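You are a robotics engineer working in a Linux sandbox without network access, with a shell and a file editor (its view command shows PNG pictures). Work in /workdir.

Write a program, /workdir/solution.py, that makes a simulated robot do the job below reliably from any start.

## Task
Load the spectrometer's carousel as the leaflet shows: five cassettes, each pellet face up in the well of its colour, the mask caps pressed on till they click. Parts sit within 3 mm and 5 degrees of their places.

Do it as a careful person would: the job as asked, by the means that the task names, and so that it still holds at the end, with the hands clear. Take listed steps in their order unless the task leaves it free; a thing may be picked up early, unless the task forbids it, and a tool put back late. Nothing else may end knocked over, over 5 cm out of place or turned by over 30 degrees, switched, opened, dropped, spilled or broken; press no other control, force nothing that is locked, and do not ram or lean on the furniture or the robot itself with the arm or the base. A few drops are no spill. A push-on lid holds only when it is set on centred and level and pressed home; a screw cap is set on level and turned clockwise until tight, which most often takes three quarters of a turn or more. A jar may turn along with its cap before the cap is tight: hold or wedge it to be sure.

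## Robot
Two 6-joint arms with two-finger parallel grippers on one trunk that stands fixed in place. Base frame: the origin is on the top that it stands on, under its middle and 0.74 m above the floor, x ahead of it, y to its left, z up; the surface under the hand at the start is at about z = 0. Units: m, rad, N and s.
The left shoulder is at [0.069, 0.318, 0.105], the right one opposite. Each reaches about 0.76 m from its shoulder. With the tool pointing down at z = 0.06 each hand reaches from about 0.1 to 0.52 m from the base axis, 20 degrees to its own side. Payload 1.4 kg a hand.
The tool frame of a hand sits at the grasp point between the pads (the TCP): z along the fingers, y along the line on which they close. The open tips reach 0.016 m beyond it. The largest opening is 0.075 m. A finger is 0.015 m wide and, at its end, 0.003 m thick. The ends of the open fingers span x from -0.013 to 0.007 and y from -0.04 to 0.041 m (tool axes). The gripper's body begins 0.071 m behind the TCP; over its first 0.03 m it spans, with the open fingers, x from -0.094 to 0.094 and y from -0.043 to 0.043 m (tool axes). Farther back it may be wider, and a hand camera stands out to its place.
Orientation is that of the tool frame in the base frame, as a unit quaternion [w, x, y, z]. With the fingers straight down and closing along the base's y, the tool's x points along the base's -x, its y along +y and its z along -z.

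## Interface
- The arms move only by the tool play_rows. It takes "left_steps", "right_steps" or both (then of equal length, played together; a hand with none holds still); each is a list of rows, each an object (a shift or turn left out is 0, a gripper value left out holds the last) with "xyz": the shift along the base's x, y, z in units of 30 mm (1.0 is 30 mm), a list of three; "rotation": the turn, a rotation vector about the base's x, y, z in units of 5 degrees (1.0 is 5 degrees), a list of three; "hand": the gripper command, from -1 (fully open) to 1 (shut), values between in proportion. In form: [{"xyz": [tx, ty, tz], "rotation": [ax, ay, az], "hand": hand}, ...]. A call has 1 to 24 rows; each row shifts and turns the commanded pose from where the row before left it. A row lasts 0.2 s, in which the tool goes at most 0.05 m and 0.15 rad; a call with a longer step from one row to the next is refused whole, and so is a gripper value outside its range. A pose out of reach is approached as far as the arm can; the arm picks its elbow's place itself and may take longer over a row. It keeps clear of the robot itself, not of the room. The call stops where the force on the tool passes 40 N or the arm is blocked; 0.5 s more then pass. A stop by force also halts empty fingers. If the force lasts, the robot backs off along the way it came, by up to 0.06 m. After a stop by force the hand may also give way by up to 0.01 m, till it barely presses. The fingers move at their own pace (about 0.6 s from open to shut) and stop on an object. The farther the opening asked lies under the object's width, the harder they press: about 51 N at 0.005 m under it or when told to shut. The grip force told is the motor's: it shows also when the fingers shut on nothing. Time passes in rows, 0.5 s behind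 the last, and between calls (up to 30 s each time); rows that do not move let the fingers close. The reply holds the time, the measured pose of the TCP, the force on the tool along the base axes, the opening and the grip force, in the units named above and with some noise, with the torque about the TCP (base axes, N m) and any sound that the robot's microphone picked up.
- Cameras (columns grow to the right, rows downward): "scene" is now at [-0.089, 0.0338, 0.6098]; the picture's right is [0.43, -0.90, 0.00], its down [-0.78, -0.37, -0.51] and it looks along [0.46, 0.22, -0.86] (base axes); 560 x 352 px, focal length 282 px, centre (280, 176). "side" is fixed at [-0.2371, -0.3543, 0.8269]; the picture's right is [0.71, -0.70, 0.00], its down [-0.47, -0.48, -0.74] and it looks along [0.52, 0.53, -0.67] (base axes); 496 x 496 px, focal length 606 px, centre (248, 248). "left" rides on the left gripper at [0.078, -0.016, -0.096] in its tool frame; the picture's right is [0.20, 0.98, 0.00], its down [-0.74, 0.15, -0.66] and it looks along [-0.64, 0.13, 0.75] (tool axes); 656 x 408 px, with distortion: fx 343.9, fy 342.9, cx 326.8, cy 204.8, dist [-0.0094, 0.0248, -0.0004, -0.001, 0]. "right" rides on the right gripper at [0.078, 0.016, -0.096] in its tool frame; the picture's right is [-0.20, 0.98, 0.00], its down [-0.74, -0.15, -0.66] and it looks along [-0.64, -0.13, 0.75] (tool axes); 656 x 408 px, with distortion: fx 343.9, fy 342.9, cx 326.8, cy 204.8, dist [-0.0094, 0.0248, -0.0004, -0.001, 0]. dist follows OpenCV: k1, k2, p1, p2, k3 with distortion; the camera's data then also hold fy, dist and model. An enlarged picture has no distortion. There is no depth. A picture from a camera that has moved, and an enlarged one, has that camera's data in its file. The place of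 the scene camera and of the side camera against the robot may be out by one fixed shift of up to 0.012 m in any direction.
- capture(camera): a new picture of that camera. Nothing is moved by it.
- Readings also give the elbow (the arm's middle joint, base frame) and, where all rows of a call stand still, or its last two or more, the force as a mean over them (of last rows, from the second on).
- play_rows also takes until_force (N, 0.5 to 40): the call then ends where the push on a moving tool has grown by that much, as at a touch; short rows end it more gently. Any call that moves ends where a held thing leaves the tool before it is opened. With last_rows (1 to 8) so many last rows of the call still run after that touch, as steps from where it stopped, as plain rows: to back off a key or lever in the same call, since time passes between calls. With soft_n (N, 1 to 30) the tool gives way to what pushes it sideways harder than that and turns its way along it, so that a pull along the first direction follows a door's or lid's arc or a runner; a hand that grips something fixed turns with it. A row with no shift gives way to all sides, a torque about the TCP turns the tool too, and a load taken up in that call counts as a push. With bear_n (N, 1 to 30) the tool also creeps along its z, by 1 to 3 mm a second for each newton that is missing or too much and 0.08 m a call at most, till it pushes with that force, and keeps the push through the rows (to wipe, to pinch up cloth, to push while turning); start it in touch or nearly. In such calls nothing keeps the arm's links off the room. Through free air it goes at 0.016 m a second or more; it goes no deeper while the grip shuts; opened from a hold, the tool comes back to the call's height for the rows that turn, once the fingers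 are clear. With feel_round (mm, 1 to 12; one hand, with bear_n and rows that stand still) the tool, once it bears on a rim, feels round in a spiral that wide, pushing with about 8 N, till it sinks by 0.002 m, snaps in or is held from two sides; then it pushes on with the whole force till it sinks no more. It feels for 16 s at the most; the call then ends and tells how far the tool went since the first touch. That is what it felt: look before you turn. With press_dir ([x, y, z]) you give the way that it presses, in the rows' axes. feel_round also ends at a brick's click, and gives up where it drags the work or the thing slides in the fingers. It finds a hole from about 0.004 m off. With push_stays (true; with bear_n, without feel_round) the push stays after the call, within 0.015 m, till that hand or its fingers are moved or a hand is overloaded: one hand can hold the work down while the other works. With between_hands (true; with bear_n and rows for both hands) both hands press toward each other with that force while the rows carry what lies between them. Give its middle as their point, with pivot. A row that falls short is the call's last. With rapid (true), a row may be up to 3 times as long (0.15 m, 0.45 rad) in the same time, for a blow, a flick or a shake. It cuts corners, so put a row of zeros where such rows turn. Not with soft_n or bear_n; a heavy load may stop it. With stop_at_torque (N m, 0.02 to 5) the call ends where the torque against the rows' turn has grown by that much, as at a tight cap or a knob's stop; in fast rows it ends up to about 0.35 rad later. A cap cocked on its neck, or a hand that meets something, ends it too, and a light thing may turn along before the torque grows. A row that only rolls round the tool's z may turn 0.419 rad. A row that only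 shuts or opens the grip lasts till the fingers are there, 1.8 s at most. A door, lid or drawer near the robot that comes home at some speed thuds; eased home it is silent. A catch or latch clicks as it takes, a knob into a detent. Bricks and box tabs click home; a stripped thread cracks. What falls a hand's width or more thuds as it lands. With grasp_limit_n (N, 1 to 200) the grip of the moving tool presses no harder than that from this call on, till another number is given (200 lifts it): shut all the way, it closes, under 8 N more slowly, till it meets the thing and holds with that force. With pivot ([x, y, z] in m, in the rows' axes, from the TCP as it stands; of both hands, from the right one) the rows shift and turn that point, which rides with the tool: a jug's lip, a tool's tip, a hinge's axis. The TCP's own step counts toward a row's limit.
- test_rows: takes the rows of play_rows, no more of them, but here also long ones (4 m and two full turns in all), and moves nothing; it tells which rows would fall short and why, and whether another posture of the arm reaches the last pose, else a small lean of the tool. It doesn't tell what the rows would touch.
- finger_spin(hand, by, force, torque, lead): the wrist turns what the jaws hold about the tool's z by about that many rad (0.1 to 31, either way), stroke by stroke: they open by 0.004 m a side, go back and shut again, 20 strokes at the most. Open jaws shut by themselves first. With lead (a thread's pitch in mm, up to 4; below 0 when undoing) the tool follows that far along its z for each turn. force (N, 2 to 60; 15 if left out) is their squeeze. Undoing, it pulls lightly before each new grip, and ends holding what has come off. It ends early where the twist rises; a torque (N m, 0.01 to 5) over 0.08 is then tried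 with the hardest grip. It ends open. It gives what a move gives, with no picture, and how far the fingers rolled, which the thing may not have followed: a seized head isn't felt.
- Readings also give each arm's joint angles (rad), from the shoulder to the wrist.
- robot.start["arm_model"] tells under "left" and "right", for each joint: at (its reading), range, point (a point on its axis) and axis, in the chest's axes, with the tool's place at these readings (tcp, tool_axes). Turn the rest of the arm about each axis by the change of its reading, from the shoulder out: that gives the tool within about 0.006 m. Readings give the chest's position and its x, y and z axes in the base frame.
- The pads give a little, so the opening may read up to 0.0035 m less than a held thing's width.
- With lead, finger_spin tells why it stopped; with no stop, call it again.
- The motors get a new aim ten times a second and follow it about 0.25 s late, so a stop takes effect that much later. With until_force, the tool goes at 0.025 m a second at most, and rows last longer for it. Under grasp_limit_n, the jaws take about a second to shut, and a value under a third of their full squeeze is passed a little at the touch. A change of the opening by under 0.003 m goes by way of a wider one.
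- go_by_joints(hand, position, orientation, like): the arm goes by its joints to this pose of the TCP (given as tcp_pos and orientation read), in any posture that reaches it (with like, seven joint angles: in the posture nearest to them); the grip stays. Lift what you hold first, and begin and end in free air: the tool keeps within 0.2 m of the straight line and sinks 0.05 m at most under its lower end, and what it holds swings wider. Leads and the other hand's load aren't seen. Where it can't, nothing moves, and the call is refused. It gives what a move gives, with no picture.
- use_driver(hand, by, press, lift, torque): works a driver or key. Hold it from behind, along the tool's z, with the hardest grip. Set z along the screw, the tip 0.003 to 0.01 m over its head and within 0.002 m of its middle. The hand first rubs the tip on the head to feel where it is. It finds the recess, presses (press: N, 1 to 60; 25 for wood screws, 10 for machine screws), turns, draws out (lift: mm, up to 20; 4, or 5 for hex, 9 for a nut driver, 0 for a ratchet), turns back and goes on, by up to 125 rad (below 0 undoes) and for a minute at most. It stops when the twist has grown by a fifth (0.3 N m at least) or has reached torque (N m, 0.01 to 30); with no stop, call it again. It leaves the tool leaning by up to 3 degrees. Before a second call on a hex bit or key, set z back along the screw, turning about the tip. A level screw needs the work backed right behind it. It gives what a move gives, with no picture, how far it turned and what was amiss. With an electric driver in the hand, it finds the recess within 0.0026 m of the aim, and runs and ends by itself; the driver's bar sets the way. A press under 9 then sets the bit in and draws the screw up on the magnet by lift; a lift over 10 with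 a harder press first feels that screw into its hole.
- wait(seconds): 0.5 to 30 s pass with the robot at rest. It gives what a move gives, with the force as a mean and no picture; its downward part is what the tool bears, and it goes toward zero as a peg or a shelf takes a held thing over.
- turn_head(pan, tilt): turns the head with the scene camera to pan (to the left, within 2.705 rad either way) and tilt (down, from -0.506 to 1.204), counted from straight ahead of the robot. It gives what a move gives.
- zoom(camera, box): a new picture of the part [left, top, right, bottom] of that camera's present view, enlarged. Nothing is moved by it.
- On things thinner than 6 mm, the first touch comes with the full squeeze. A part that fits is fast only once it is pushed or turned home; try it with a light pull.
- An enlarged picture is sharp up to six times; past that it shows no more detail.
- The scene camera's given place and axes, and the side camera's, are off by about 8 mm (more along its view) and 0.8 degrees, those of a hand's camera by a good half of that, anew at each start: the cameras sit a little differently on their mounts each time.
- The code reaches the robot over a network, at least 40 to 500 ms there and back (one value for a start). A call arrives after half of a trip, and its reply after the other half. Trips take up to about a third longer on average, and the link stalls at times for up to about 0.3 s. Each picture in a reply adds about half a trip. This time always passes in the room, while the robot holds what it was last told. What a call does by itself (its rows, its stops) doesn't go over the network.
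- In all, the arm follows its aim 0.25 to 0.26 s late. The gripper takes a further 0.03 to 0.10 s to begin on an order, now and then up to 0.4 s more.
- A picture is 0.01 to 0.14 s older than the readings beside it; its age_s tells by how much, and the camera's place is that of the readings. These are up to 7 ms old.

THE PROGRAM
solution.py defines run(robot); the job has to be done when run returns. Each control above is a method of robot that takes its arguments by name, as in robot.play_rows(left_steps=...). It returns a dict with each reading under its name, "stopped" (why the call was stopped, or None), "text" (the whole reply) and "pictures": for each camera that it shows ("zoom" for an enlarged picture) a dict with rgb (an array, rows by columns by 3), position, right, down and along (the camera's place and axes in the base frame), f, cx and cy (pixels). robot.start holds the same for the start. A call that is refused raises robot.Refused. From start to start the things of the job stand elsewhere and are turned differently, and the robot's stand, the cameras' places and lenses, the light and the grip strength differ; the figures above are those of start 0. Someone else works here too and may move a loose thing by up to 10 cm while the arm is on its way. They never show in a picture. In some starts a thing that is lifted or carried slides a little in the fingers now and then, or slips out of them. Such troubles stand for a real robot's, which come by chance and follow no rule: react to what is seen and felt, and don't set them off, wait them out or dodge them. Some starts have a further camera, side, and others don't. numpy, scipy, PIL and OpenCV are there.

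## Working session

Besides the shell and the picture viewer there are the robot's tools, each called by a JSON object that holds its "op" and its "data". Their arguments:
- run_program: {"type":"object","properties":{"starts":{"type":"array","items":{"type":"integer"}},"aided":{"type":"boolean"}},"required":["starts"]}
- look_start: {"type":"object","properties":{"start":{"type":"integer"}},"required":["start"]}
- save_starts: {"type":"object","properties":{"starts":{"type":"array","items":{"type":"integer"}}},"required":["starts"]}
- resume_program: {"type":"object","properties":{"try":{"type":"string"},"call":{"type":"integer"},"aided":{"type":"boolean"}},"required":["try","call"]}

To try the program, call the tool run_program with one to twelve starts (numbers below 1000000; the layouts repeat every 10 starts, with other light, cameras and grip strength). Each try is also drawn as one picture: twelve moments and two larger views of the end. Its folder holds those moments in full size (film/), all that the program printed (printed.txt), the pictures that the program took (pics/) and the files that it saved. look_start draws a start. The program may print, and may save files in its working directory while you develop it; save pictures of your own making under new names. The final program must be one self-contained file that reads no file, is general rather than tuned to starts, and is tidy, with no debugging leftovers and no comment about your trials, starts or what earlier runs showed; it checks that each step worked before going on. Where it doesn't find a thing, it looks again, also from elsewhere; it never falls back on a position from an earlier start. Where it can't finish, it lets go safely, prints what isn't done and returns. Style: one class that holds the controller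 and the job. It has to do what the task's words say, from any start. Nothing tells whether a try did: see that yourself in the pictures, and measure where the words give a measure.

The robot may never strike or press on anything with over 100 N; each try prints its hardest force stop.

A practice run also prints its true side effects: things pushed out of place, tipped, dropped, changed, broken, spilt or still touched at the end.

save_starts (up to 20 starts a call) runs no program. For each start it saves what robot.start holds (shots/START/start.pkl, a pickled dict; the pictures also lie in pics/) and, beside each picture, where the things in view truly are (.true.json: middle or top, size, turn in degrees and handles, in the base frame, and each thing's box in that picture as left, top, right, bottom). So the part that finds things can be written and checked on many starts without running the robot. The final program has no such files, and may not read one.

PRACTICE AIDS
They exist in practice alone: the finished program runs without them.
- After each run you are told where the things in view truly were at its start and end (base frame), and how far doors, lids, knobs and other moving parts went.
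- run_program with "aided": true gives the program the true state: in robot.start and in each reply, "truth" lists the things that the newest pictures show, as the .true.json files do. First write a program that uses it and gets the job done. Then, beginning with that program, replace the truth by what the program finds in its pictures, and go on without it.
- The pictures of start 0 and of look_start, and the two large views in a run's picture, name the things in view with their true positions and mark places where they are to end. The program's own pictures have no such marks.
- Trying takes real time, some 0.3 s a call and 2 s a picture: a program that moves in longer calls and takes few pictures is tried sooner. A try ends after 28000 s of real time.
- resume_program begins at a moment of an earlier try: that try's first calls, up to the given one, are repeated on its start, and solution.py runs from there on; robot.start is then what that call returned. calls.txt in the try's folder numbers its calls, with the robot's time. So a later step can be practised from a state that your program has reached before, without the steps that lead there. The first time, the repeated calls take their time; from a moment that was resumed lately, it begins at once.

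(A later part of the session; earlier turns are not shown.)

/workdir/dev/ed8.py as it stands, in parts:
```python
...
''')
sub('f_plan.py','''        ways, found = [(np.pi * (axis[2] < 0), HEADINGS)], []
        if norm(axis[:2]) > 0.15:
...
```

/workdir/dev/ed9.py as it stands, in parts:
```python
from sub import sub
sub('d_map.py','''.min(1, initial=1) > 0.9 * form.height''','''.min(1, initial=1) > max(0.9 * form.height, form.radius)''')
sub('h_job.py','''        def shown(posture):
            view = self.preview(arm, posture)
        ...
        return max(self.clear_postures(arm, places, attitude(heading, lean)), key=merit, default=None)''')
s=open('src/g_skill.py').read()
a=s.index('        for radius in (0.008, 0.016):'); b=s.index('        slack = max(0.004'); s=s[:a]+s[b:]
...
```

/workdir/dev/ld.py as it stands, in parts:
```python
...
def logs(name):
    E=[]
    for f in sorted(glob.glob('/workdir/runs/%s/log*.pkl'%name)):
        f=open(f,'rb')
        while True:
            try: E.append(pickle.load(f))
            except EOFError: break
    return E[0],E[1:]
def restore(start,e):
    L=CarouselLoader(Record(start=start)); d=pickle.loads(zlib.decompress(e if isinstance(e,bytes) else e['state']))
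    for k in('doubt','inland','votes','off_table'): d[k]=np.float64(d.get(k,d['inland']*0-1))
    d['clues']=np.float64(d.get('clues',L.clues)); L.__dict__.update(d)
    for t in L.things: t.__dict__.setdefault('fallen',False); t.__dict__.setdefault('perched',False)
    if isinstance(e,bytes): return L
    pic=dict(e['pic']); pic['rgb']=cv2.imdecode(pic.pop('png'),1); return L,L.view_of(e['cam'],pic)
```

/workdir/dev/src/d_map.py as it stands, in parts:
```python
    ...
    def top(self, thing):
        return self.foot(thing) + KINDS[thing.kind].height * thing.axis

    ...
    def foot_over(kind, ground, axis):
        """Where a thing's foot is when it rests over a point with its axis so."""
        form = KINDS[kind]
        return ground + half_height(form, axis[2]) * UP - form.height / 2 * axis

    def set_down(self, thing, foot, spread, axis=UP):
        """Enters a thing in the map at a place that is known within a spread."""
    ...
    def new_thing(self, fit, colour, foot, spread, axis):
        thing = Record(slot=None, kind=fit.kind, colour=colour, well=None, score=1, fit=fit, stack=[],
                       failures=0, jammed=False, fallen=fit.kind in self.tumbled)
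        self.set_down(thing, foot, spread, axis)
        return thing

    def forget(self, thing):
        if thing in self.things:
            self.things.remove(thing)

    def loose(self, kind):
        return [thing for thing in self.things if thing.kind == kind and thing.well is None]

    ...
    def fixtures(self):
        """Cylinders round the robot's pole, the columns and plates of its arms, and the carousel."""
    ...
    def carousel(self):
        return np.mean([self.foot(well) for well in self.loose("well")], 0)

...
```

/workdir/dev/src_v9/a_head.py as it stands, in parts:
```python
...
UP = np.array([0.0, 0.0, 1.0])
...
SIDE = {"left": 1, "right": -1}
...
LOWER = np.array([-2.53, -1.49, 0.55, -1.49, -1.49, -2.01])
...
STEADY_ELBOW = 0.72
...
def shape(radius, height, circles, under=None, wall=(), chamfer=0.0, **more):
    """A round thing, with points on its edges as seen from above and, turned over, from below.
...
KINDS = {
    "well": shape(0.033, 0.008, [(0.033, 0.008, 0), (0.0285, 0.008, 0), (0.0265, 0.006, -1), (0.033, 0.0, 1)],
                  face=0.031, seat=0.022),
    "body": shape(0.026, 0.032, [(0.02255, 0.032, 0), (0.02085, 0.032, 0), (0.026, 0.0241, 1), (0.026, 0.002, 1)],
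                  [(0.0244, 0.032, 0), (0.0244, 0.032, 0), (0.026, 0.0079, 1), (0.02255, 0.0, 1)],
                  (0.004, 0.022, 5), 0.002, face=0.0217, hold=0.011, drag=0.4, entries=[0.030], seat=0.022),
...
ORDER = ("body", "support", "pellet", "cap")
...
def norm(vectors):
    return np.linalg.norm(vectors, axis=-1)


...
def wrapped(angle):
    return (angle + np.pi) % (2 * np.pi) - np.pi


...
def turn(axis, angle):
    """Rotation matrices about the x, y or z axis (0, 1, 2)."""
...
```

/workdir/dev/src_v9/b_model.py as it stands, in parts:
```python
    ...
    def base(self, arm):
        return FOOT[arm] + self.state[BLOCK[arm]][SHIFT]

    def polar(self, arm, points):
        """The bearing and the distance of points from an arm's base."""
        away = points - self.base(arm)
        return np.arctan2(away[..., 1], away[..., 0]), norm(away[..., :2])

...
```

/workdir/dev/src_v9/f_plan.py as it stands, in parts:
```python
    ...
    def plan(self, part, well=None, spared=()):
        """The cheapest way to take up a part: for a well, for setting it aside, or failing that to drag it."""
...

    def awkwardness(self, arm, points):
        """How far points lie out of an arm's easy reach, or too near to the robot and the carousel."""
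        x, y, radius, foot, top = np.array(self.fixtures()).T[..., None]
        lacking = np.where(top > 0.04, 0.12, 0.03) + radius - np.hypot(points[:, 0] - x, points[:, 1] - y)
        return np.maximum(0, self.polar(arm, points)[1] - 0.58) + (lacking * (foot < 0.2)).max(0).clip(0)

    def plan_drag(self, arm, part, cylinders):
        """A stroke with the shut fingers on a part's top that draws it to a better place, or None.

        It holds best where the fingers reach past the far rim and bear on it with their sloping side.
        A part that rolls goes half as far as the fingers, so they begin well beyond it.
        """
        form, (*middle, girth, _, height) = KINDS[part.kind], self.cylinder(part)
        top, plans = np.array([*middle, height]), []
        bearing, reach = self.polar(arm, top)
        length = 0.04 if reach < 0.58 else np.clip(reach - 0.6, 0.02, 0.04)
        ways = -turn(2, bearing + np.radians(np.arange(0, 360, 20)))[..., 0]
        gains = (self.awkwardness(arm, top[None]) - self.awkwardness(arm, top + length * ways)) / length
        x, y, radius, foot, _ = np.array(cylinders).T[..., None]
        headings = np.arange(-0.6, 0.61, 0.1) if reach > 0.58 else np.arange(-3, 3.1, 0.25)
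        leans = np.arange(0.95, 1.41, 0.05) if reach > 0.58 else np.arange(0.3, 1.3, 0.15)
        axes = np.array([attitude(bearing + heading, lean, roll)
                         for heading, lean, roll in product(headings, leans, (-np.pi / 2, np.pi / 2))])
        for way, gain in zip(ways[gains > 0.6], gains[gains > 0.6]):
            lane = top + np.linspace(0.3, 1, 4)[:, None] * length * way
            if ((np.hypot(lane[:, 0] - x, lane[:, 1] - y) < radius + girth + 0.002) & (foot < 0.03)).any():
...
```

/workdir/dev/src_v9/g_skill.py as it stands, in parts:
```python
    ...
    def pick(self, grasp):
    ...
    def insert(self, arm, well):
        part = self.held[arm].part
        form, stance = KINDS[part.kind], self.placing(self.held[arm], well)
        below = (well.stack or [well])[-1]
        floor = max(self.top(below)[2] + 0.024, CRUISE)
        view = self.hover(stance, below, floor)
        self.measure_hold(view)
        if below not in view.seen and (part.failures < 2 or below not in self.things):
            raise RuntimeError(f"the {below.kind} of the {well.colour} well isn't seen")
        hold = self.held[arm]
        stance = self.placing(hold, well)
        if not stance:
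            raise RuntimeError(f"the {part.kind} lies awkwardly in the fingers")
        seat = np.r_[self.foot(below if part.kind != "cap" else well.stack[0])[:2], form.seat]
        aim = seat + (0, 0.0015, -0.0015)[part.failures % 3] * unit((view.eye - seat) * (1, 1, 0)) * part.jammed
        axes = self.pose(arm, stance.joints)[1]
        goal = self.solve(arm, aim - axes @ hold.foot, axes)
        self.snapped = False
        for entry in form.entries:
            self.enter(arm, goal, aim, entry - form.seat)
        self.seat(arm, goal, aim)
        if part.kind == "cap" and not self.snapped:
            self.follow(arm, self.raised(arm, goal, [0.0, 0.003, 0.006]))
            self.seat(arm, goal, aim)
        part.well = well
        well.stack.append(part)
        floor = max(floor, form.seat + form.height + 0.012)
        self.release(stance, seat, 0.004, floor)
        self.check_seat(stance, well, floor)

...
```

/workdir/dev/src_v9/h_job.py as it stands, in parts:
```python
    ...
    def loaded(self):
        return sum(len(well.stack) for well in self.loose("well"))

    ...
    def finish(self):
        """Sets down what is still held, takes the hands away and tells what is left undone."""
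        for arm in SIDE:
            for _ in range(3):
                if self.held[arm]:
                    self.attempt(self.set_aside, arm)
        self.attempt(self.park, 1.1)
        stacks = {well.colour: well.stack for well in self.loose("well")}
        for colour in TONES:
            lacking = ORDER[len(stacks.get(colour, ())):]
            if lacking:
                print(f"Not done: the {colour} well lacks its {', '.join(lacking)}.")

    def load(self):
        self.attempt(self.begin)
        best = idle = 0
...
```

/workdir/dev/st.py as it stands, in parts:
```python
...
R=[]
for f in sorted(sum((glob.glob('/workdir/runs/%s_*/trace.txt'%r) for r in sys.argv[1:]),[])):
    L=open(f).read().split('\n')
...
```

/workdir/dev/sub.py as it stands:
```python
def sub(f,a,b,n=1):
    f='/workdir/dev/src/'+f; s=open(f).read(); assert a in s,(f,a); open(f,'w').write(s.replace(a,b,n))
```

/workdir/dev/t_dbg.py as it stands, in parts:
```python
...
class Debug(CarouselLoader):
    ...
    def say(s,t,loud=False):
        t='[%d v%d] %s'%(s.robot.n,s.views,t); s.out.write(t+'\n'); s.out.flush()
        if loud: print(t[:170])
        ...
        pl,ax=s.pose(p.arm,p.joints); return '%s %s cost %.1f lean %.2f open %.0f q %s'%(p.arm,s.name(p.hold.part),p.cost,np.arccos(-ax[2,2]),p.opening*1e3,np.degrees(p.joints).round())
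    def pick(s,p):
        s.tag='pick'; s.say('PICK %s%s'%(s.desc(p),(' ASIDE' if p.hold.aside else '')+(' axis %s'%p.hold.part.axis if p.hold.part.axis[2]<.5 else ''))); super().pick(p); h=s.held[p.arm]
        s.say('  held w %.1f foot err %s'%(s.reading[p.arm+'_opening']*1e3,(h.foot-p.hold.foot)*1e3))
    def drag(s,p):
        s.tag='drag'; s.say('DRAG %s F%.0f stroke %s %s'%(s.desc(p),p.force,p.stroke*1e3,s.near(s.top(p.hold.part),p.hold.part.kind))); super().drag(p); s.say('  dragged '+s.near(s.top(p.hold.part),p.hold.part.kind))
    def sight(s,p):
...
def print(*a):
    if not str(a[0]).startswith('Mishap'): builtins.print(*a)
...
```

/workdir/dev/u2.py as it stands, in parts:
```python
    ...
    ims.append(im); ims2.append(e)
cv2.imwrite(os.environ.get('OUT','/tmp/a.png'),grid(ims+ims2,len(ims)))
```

View /workdir/runs/043_start107/film.png

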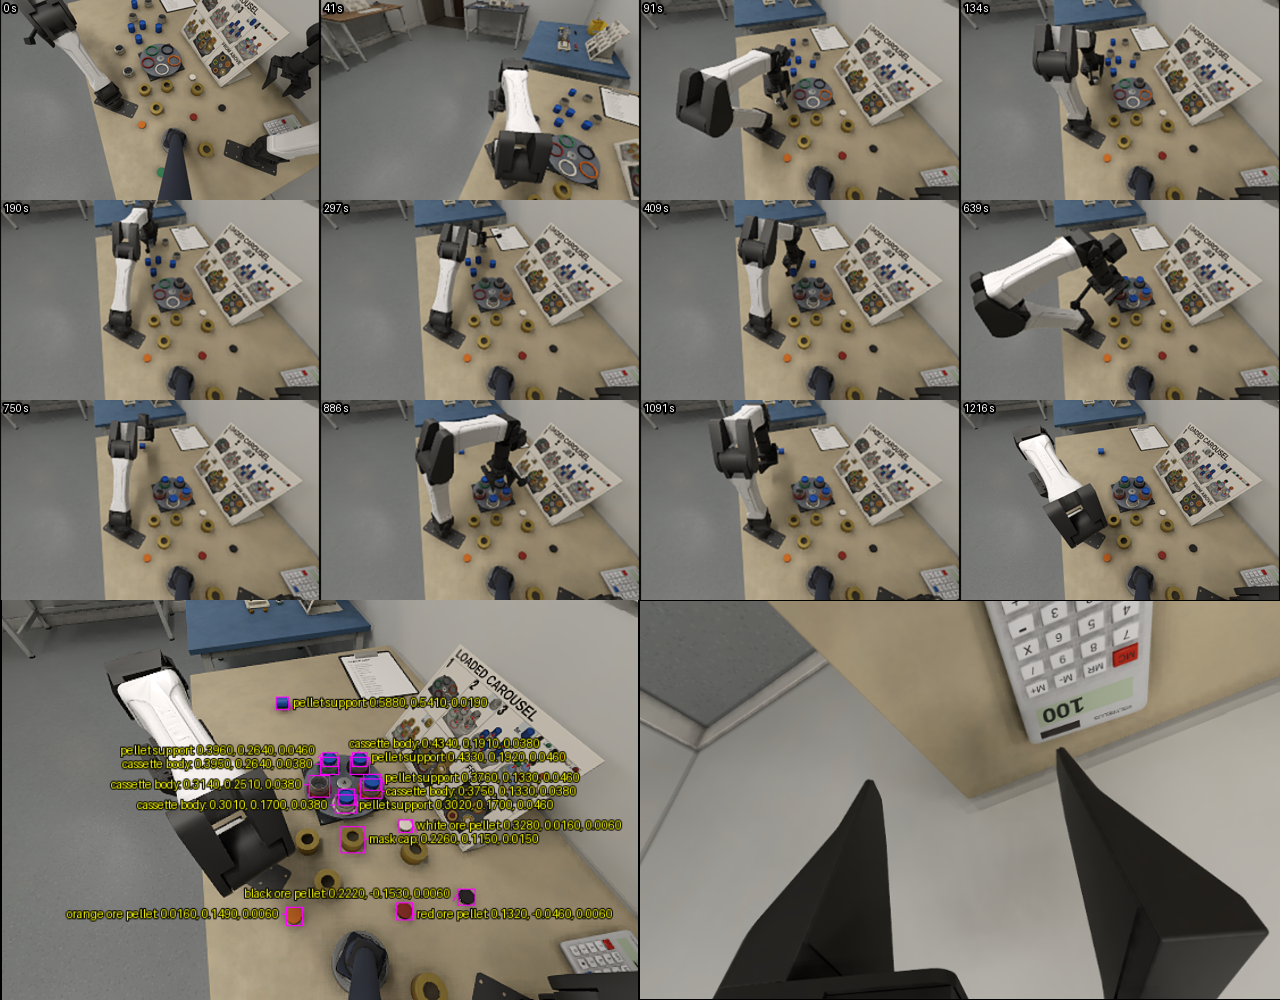

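```bash
cd /workdir/runs/043_start107; ls; ls film; ls pics | wc -l; ls pics | tail -8; wc -l calls.txt; grep -n "left the tool" calls.txt | cut -c1-200; tail -5 calls.txt | cut -c1-200
```

```text
calls.txt
film
film.png
pics
printed.txt
solution.py
00_0s.png
01_41s.png
02_91s.png
03_134s.png
04_190s.png
05_297s.png
06_409s.png
07_639s.png
08_750s.png
09_886s.png
10_1091s.png
11_1216s.png
258
781_zoom.json
781_zoom.png
783_zoom.json
783_zoom.png
789_left.json
789_left.png
798_right.json
798_right.png
747 calls.txt
743 1210.8 s wait
744 1211.0 s test_rows
745 1214.6 s play_rows
746 1215.4 s go_by_joints
747 1216.4 s wait
```

```bash
cd /workdir/dev; export OMP_NUM_THREADS=1 OPENBLAS_NUM_THREADS=1
cat > u11.py <<'E'
"""u11.py kind bearing r0 r1 dr: plans for a lone fallen part, by reach and direction"""
from ld import *
kind=sys.argv[1]; b=float(sys.argv[2]); start,E=logs('042_start57'); L=restore(start,E[20]['state']); L.held=dict.fromkeys(SIDE)
part=L.loose(kind)[0]; L.things=[t for t in L.things if t.kind=='well']; L.inland[:]=-1; L.off_table[:]=-1; L.shunned=[]
A=list(range(0,360,20))
print(kind,'r   ',' '.join('%4d'%a for a in A),'  up down')
for r in np.arange(*map(float,sys.argv[3:6])):
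    g=L.base('left')*(1,1,0)+r*turn(2,b)[:,0]; row=[]
    for ax in [turn(2,b+np.radians(a))[:,0] for a in A]+[UP,-UP]:
        L.set_down(part,L.foot_over(kind,g,ax),.001,ax); s=' '
        for L.least_elbow in (STEADY_ELBOW,LOWER[2]):
            p=L.plan(part,None)
            if p: break
            s='e'
        row.append(' ---' if not p else '%s%s%2d'%(s,'D' if p.stroke is not None else ' ',min(99,p.cost)))
    print('%s %.2f'%(' '*len(kind),r),' '.join(row),flush=True)
E
(python3 u11.py body 0.55 0.44 0.78 0.03 > /tmp/a.txt 2>&1 &); time python3 u11.py support 0.55 0.44 0.78 0.03; sleep 5; cat /tmp/a.txt
```

```text
support r       0   20   40   60   80  100  120  140  160  180  200  220  240  260  280  300  320  340   up down
        0.44   16   16   10    8    6    5    5    4    4    4    4    4    5    5    6    8   10   16    4   16
        0.47   16   16   16   16    9    5    5    4    4    4    4    4    5    5    9   16   16   16    4   16
        0.50   16   16   16   16   17    5    5    4    4    4    4    4    5    5   17   16   16   16    4   16
        0.53   16   16   16   16 e 21 e  9    5    4    4    4    4    4    5 e  9 e 21   16   16   16    4   16
        0.56   16   16   16   16  ---  ---    5    4    4    4    4    4    5  ---  ---   16   16   16    4   16
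        0.59   16   16   16   17  ---  ---    6    4    4    4    4    4    6  ---  ---   17   16   16    4   16
        0.62   16   16   16  D45  D45  D45  D45    4    4    4    4    4  D45  D45  D45  D45   16   16    4   16
        0.65   16   16  D42  D42  D42  D42  D42  D42    4    4    4  D42  D42  D42  D42  D42  D42   16    4   16
        0.68   18  D43  D42  D42  D42  D42  D42  D42  D43    6  D43  D42  D42  D42  D42  D42  D42  D43    5   16
        0.71  D48  D44  D43  D43  D43  D43  D43  D43  D43  D48  D44  D43  D43  D43  D43  D43  D43  D43  D19  D44
        0.74  D49  D45  D44  D44  D44  D44  D44  D44  D45  D49  D45  D44  D44  D44  D44  D44  D44  D45  D24  D49
        0.77  D52  D52  D52  D52  D52  D52  D52  D52  D52  D52  D52  D52  D52  D52  D52  D52  D52  D52  D27  D52
body r       0   20   40   60   80  100  120  140  160  180  200  220  240  260  280  300  320  340   up down
     0.44    9    9    9    9    6    5    5    4    4    4    4    4    5    5    6    9    9    9    4   17
     0.47   10   10   10   10    9    5    5    4    4    4    4    4    5    5    9   10   10   10    4   17
     0.50   16   16   16   16   17    5    5    4    4    4    4    4    5    5   17   16   16   16    4   17
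     0.53   16   16   16   16 e 22 e 10    5    4    4    4    4    4    5 e 10 e 22   16   16   16    4   17
     0.56   16   16   16   16  ---  ---    5    4    4    4    4    4    5  ---  ---   16   16   16    4   17
     0.59   16   16   16   17  ---  ---    6    4    4    4    4    4    6  ---  ---   17   16   16    4   17
     0.62   16   16   16  D45  D45  D45  D45    4    4    4    4    4  D45  D45  D45  D45   16   16    4   17
     0.65   16   16  D42  D42  D42  D42  D42  D42    4    4    4  D42  D42  D42  D42  D42  D42   16    5   18
     0.68  D48  D43  D42  D42  D42  D42  D42  D42  D43  D48  D43  D42  D42  D42  D42  D42  D42  D43  D17  D42
     0.71  D49  D44  D43  D43  D43  D43  D43  D43  D44  D49  D44  D43  D43  D43  D43  D43  D43  D44  D18  D43
     0.74  D49  D45  D44  D44  D44  D44  D44  D44  D45  D49  D45  D44  D44  D44  D44  D44  D44  D45  D24  D49
real	2m9.220s
user	1m51.463s
sys	0m15.843s
```

```bash
cd /workdir/dev; export OMP_NUM_THREADS=1 OPENBLAS_NUM_THREADS=1
cat > /tmp/p.py <<'E'
import sys; sys.path.insert(0,'/workdir/dev')
from sub import sub
sub('f_plan.py','''    def awkwardness(self, arm, points):
        """How far points lie out of an arm's easy reach, or too near to the robot and the carousel."""''','''    def awkwardness(self, arm, points, easy):
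        """How far points lie beyond an arm's easy reach, or too near to the robot and the carousel."""''')
sub('f_plan.py','self.polar(arm, points)[1] - 0.58)','self.polar(arm, points)[1] - easy)')
sub('f_plan.py','''        length = 0.04 if reach < 0.58 else np.clip(reach - 0.6, 0.02, 0.04)
''','''        easy = 0.58 if abs(part.axis[2]) > 0.5 else 0.46
        length = 0.04 if reach < easy else np.clip(reach - easy - 0.02, 0.02, 0.04)
''')
sub('f_plan.py','self.awkwardness(arm, top[None]) - self.awkwardness(arm, top + length * ways)','self.awkwardness(arm, top[None], easy) - self.awkwardness(arm, top + length * ways, easy)')
E
python3 /tmp/p.py
cat > u12.py <<'E'
"""u12.py run seed n: plans for a lone fallen part at random places"""
from ld import *
start,E=logs(sys.argv[1]); L=restore(start,E[20]['state']); L.held=dict.fromkeys(SIDE); R=np.random.default_rng(int(sys.argv[2]))
P={k:L.loose(k)[0] for k in ORDER}; L.things=[t for t in L.things if t.kind=='well']; L.inland[:]=-1; L.off_table[:]=-1; L.shunned=[]
F=np.array([f for f in L.fixtures() if f[3]<.03]); n=bad=0; c=L.carousel(); print('carousel',c*1e3)
while n<int(sys.argv[3]):
    kind=R.choice(['body','support','support','cap','pellet']); form=KINDS[kind]; part=P[kind]
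    g=np.r_[R.uniform(-.1,.8),R.uniform(-.25,.75),0]
    if min(L.polar(a,g)[1] for a in SIDE)>.76 or (norm(F[:,:2]-g[:2])-F[:,2]).min()<form.radius+.002: continue
    a=R.uniform(0,6.283); ax=-UP if kind=='pellet' or R.random()<.2 else turn(2,a)[:,0]; n+=1
    L.set_down(part,L.foot_over(kind,g,ax),.001,ax)
    for L.least_elbow in (STEADY_ELBOW,LOWER[2]):
        if p:=L.plan(part,None): break
    if not p: bad+=1; b,r=L.polar('left',g); print(kind,g[:2]*1e3,'r %.0f'%(r*1e3),'car %.0f'%(norm((g-c)[:2])*1e3),'pole %.0f'%(norm(g)*1e3),'down' if ax[2] else 'dir %.0f'%np.degrees(wrapped(a-b)),flush=True)
    L.forget(part)
print(bad,'of',n)
E
(python3 u12.py 042_start57 1 700 > /tmp/a.txt 2>&1 &); python3 u11.py support 0.55 0.50 0.66 0.02; python3 u12.py 042_start57 2 500;  sleep 10; cat /tmp/a.txt
```

```text
support r       0   20   40   60   80  100  120  140  160  180  200  220  240  260  280  300  320  340   up down
        0.50   16   16   16   16   17    5    5    4    4    4    4    4    5    5   17   16   16   16    4   16
        0.52   16   16   16   16   18    7    5    4    4    4    4    4    5    7   18   16   16   16    4   16
        0.54   16   16   16   16  D43  D43    5    4    4    4    4    4    5  D43  D43   16   16   16    4   16
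        0.56   16   16   16   16  D43  D43    5    4    4    4    4    4    5  D43  D43   16   16   16    4   16
        0.58   16   16   16   16  D43  D43    5    4    4    4    4    4    5  D43  D43   16   16   16    4   16
        0.60   16   16   16  D42  D42  D42  D42    4    4    4    4    4  D42  D42  D42  D42   16   16    4   16
        0.62   16   16   16  D42  D42  D42  D42    4    4    4    4    4  D42  D42  D42  D42   16   16    4   16
        0.64   16   16   17  D42  D42  D42  D42    5    4    4    4    5  D42  D42  D42  D42   17   16    4   16
        0.66   16   16  D42  D42  D42  D42  D42  D42    4    4    4  D42  D42  D42  D42  D42  D42   16    5   16
carousel [371.4 197.7  22. ]
0 of 500
carousel [371.4 197.7  22. ]
support [251.4 247.2] r 191 car 130 pole 353 dir 79
support [-82.7 319.1] r 151 car 470 pole 330 dir 9
```

```bash
cd /workdir/dev; cat > ends.py <<'E'
"""ends.py NNN: the last hand picture before parking and the last film frame of each start"""
import sys,glob,cv2,json,numpy as np,os
T=[]
for d in sorted(glob.glob('/workdir/runs/%s_*'%sys.argv[1])):
    im=cv2.imread(sorted(glob.glob(d+'/film/*.png'))[-1]); hsv=cv2.cvtColor(im,cv2.COLOR_BGR2HSV)
    m=np.uint8((hsv[...,0]>15)&(hsv[...,0]<30)&(hsv[...,1]>120)); sc=cv2.blur(np.float32(m),(61,61)); y,x=np.unravel_index(sc.argmax(),sc.shape)
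    x=int(np.clip(x,75,im.shape[1]-75)); y=int(np.clip(y,60,im.shape[0]-60))
    t=cv2.resize(im[y-60:y+60,x-75:x+75],(390,312),interpolation=cv2.INTER_CUBIC); cv2.putText(t,d.split('start')[-1],(4,24),0,.8,(0,0,255),2); T.append(t)
while len(T)%4: T.append(0*T[0])
cv2.imwrite('/tmp/a.png',np.vstack([np.hstack(T[k:k+4]) for k in range(0,len(T),4)]))
E
python3 ends.py 043; ls ../runs/043_start107/pics | head -5; cat ../runs/043_start107/pics/$(ls ../runs/043_start107/pics | grep json | head -1); cat t_h3.py
```

```text
000_left.json
000_left.png
000_right.json
000_right.png
000_scene.json
{"position": [0.1099, 0.6124, 0.2055], "right": [-0.2228, 0.9749, 0.0067], "down": [0.7395, 0.1645, 0.6528], "along": [0.6353, 0.1504, -0.7575], "f": 343.9, "cx": 326.8, "cy": 204.8, "fy": 342.9, "dist": [-0.0094, 0.0248, -0.0004, -0.001, 0], "model": "radial", "age_s": 0.043}
class Dropper(Debug):
    def __init__(s,robot):
        super().__init__(robot); s.rng=np.random.default_rng(int(abs(sum(robot.start['left_joint angles'])+sum(robot.start['right_joint angles']))*1e4)+SEED)
        s.events=sorted(s.rng.choice(20,NDROPS,replace=False)); s.armed=None; s.say('EVENTS %s'%s.events)
        spy=s.robot; play=spy.__getattr__('play_rows')
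        def rows(**k):
            (key,R),=k.items(); arm=key[:-6]
            if s.armed is None or not s.held[arm] or len(R)<7: return play(**k)
            n=max(1,min(len(R)-4,int(s.armed*(len(R)-3)))); R=[dict(r) for r in R[:n+3]]; s.armed=None; kind=s.held[arm].part.kind
            R[n]['hand']=float(1-2*min(WIDEST,s.reading[arm+'_opening']+.009)/WIDEST)
            play(**{key:R}); r=play(**{key:[{'hand':1.0}]}); r=dict(r); r['stopped']='dropped for practice'; s.reading=r
            s.say('DROP %s from %s carousel %s'%(kind,s.pose(arm)[0]*1e3,s.carousel()*1e3),True); s.dropped=kind; return r
        spy.play_rows=rows; s.dropped=None
    def snap(s):
        rng=s.__dict__.pop('rng'); r=super().snap(); s.rng=rng; return r
    def look(s,*a,**k):
        v=super().look(*a,**k)
        if s.dropped:
            s.say('  after drop '+'; '.join('%s %s'%(np.array(t['centre'])*1e3,t['tilt']) for t in s.robot.truth if t['name'].endswith(s.dropped))); s.dropped=None
        return v
    def insert(s,arm,well):
        if s.events and s.loaded()>=s.events[0]: s.events.pop(0); s.armed=s.rng.uniform(.35,1.1)
        try: super().insert(arm,well)
        finally: s.armed=None
SEED,NDROPS=1,3
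Debug=Dropper
```

View /tmp/a.png

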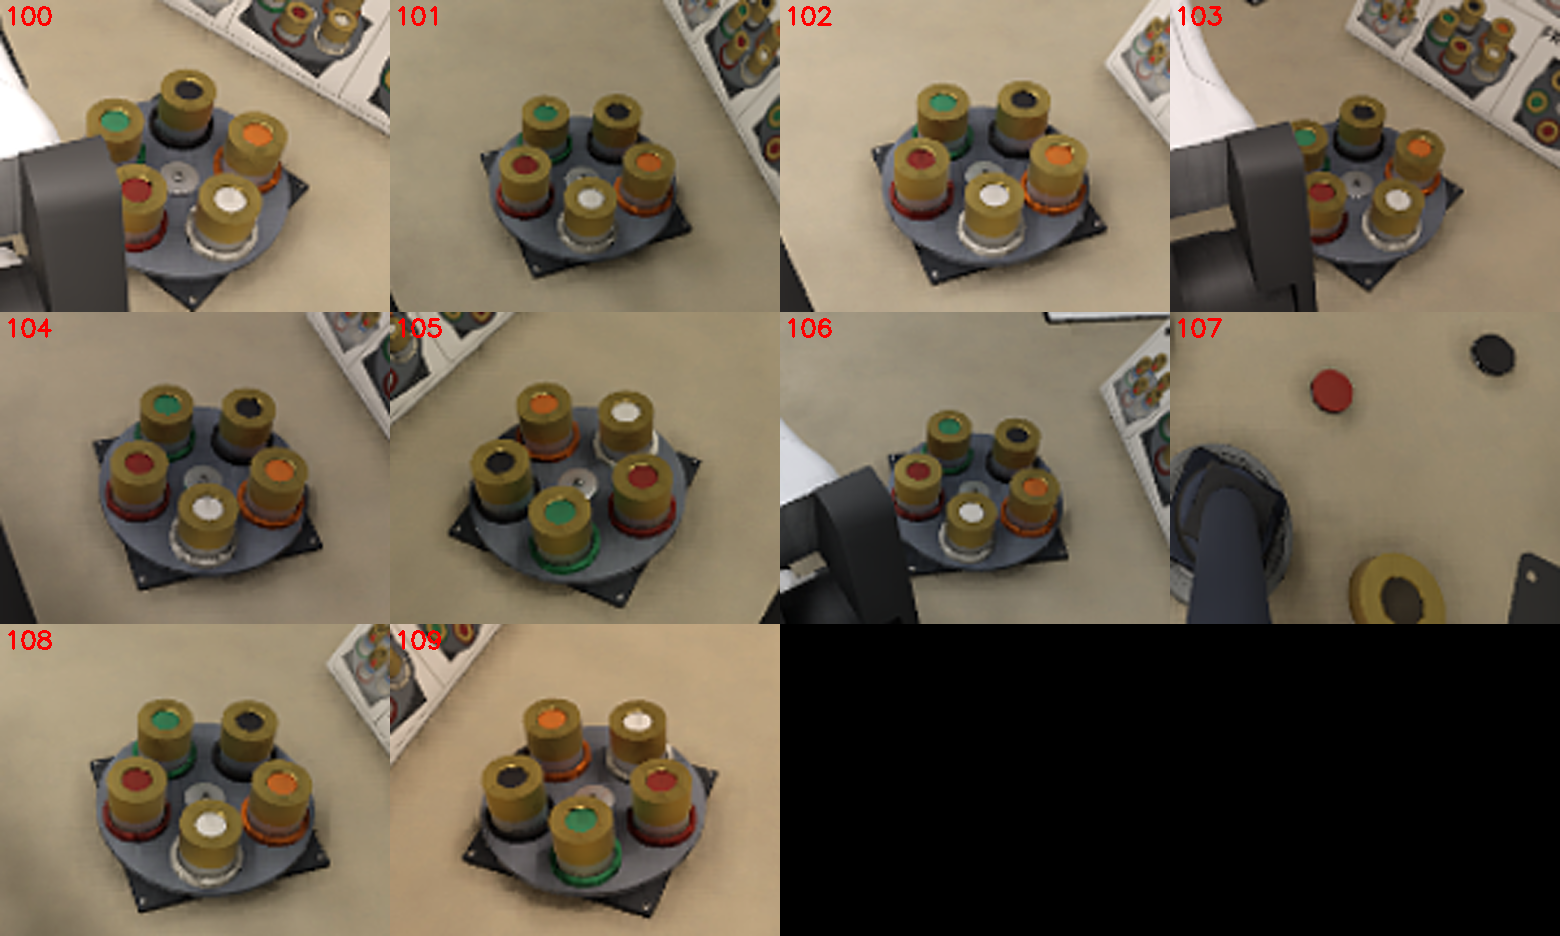

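```bash
cd /workdir/dev; export OMP_NUM_THREADS=1 OPENBLAS_NUM_THREADS=1
cat > /tmp/p.py <<'E'
import sys; sys.path.insert(0,'/workdir/dev')
from sub import sub
sub('g_skill.py','''        part.well = well
        well.stack.append(part)''','''        part.well, part.clicked = well, self.snapped
        well.stack.append(part)''')
sub('h_job.py','''                print(f"Not done: the {colour} well lacks its {', '.join(lacking)}.")
''','''                print(f"Not done: the {colour} well lacks its {', '.join(lacking)}.")
            elif not stacks[colour][-1].clicked:
                print(f"Not sure: the cap in the {colour} well was pressed down, but no click was heard.")
''')
sub('d_map.py','failures=0, jammed=False, fallen=','failures=0, jammed=False, clicked=False, fallen=')
E
python3 /tmp/p.py
python3 - <<'E'
s=open('t_h3.py').read()
s=s.replace("s.armed=None; s.say('EVENTS","s.armed=None; s.early=s.rng.random()<.6\n        if norm(np.array(robot.start['pictures']['left']['position'])-(0.1099,0.6124,0.2055))<.001: s.events=[]\n        s.say('EVENTS")
s=s.replace("s.rng.choice(20,NDROPS,replace=False)","s.rng.choice(20,NDROPS,replace=False,p=np.repeat([.2,.45,.15,.2],5)/5)")
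s=s.replace("if s.events and s.loaded()>=s.events[0]: s.events.pop(0); s.armed=s.rng.uniform(.35,1.1)","if s.events and s.loaded()>=s.events[0] and not s.early: s.events.pop(0); s.armed=s.rng.uniform(.1,1.1); s.early=s.rng.random()<.6")
s=s.replace("SEED,NDROPS=1,3","""    def pick(s,p):
        if s.events and s.loaded()>=s.events[0] and s.early: s.events.pop(0); s.armed=s.rng.uniform(.6,1.1); s.early=s.rng.random()<.6
        try: super().pick(p)
        finally: s.armed=None
SEED,NDROPS=2,4""")
open('t_h4.py','w').write(s)
E
./build.sh t_dbg.py t_h4.py; cat rec.sh
```

```text
2153 ../solution.py
#!/bin/sh
# rec.sh run: mishaps of each start, runs of equal ones merged
cd /workdir/runs; for d in $1_*; do echo "== $d $(grep -c DRAG $d/trace.txt) drags $(grep -c '] ASIDE' $d/trace.txt) asides $(grep -c EXPLORE $d/trace.txt) explores $(tail -1 $d/trace.txt | cut -c1-70)"; grep -E 'RECOVER|!!|Error' $d/trace.txt | sed 's/RECOVER RuntimeError: //' | awk '{k=$0; sub(/^\[[^]]*\] */,"",k); k=substr(k,1,'${2:-130}'); if(k!=p){if(p!="")print "  " f, p, (n>1?"x" n:""); p=k; n=0; f=$1 $2} n++} END{if(p!="")print "  " f,p,(n>1?"x" n:"")}' | head -${3:-9}; done
```

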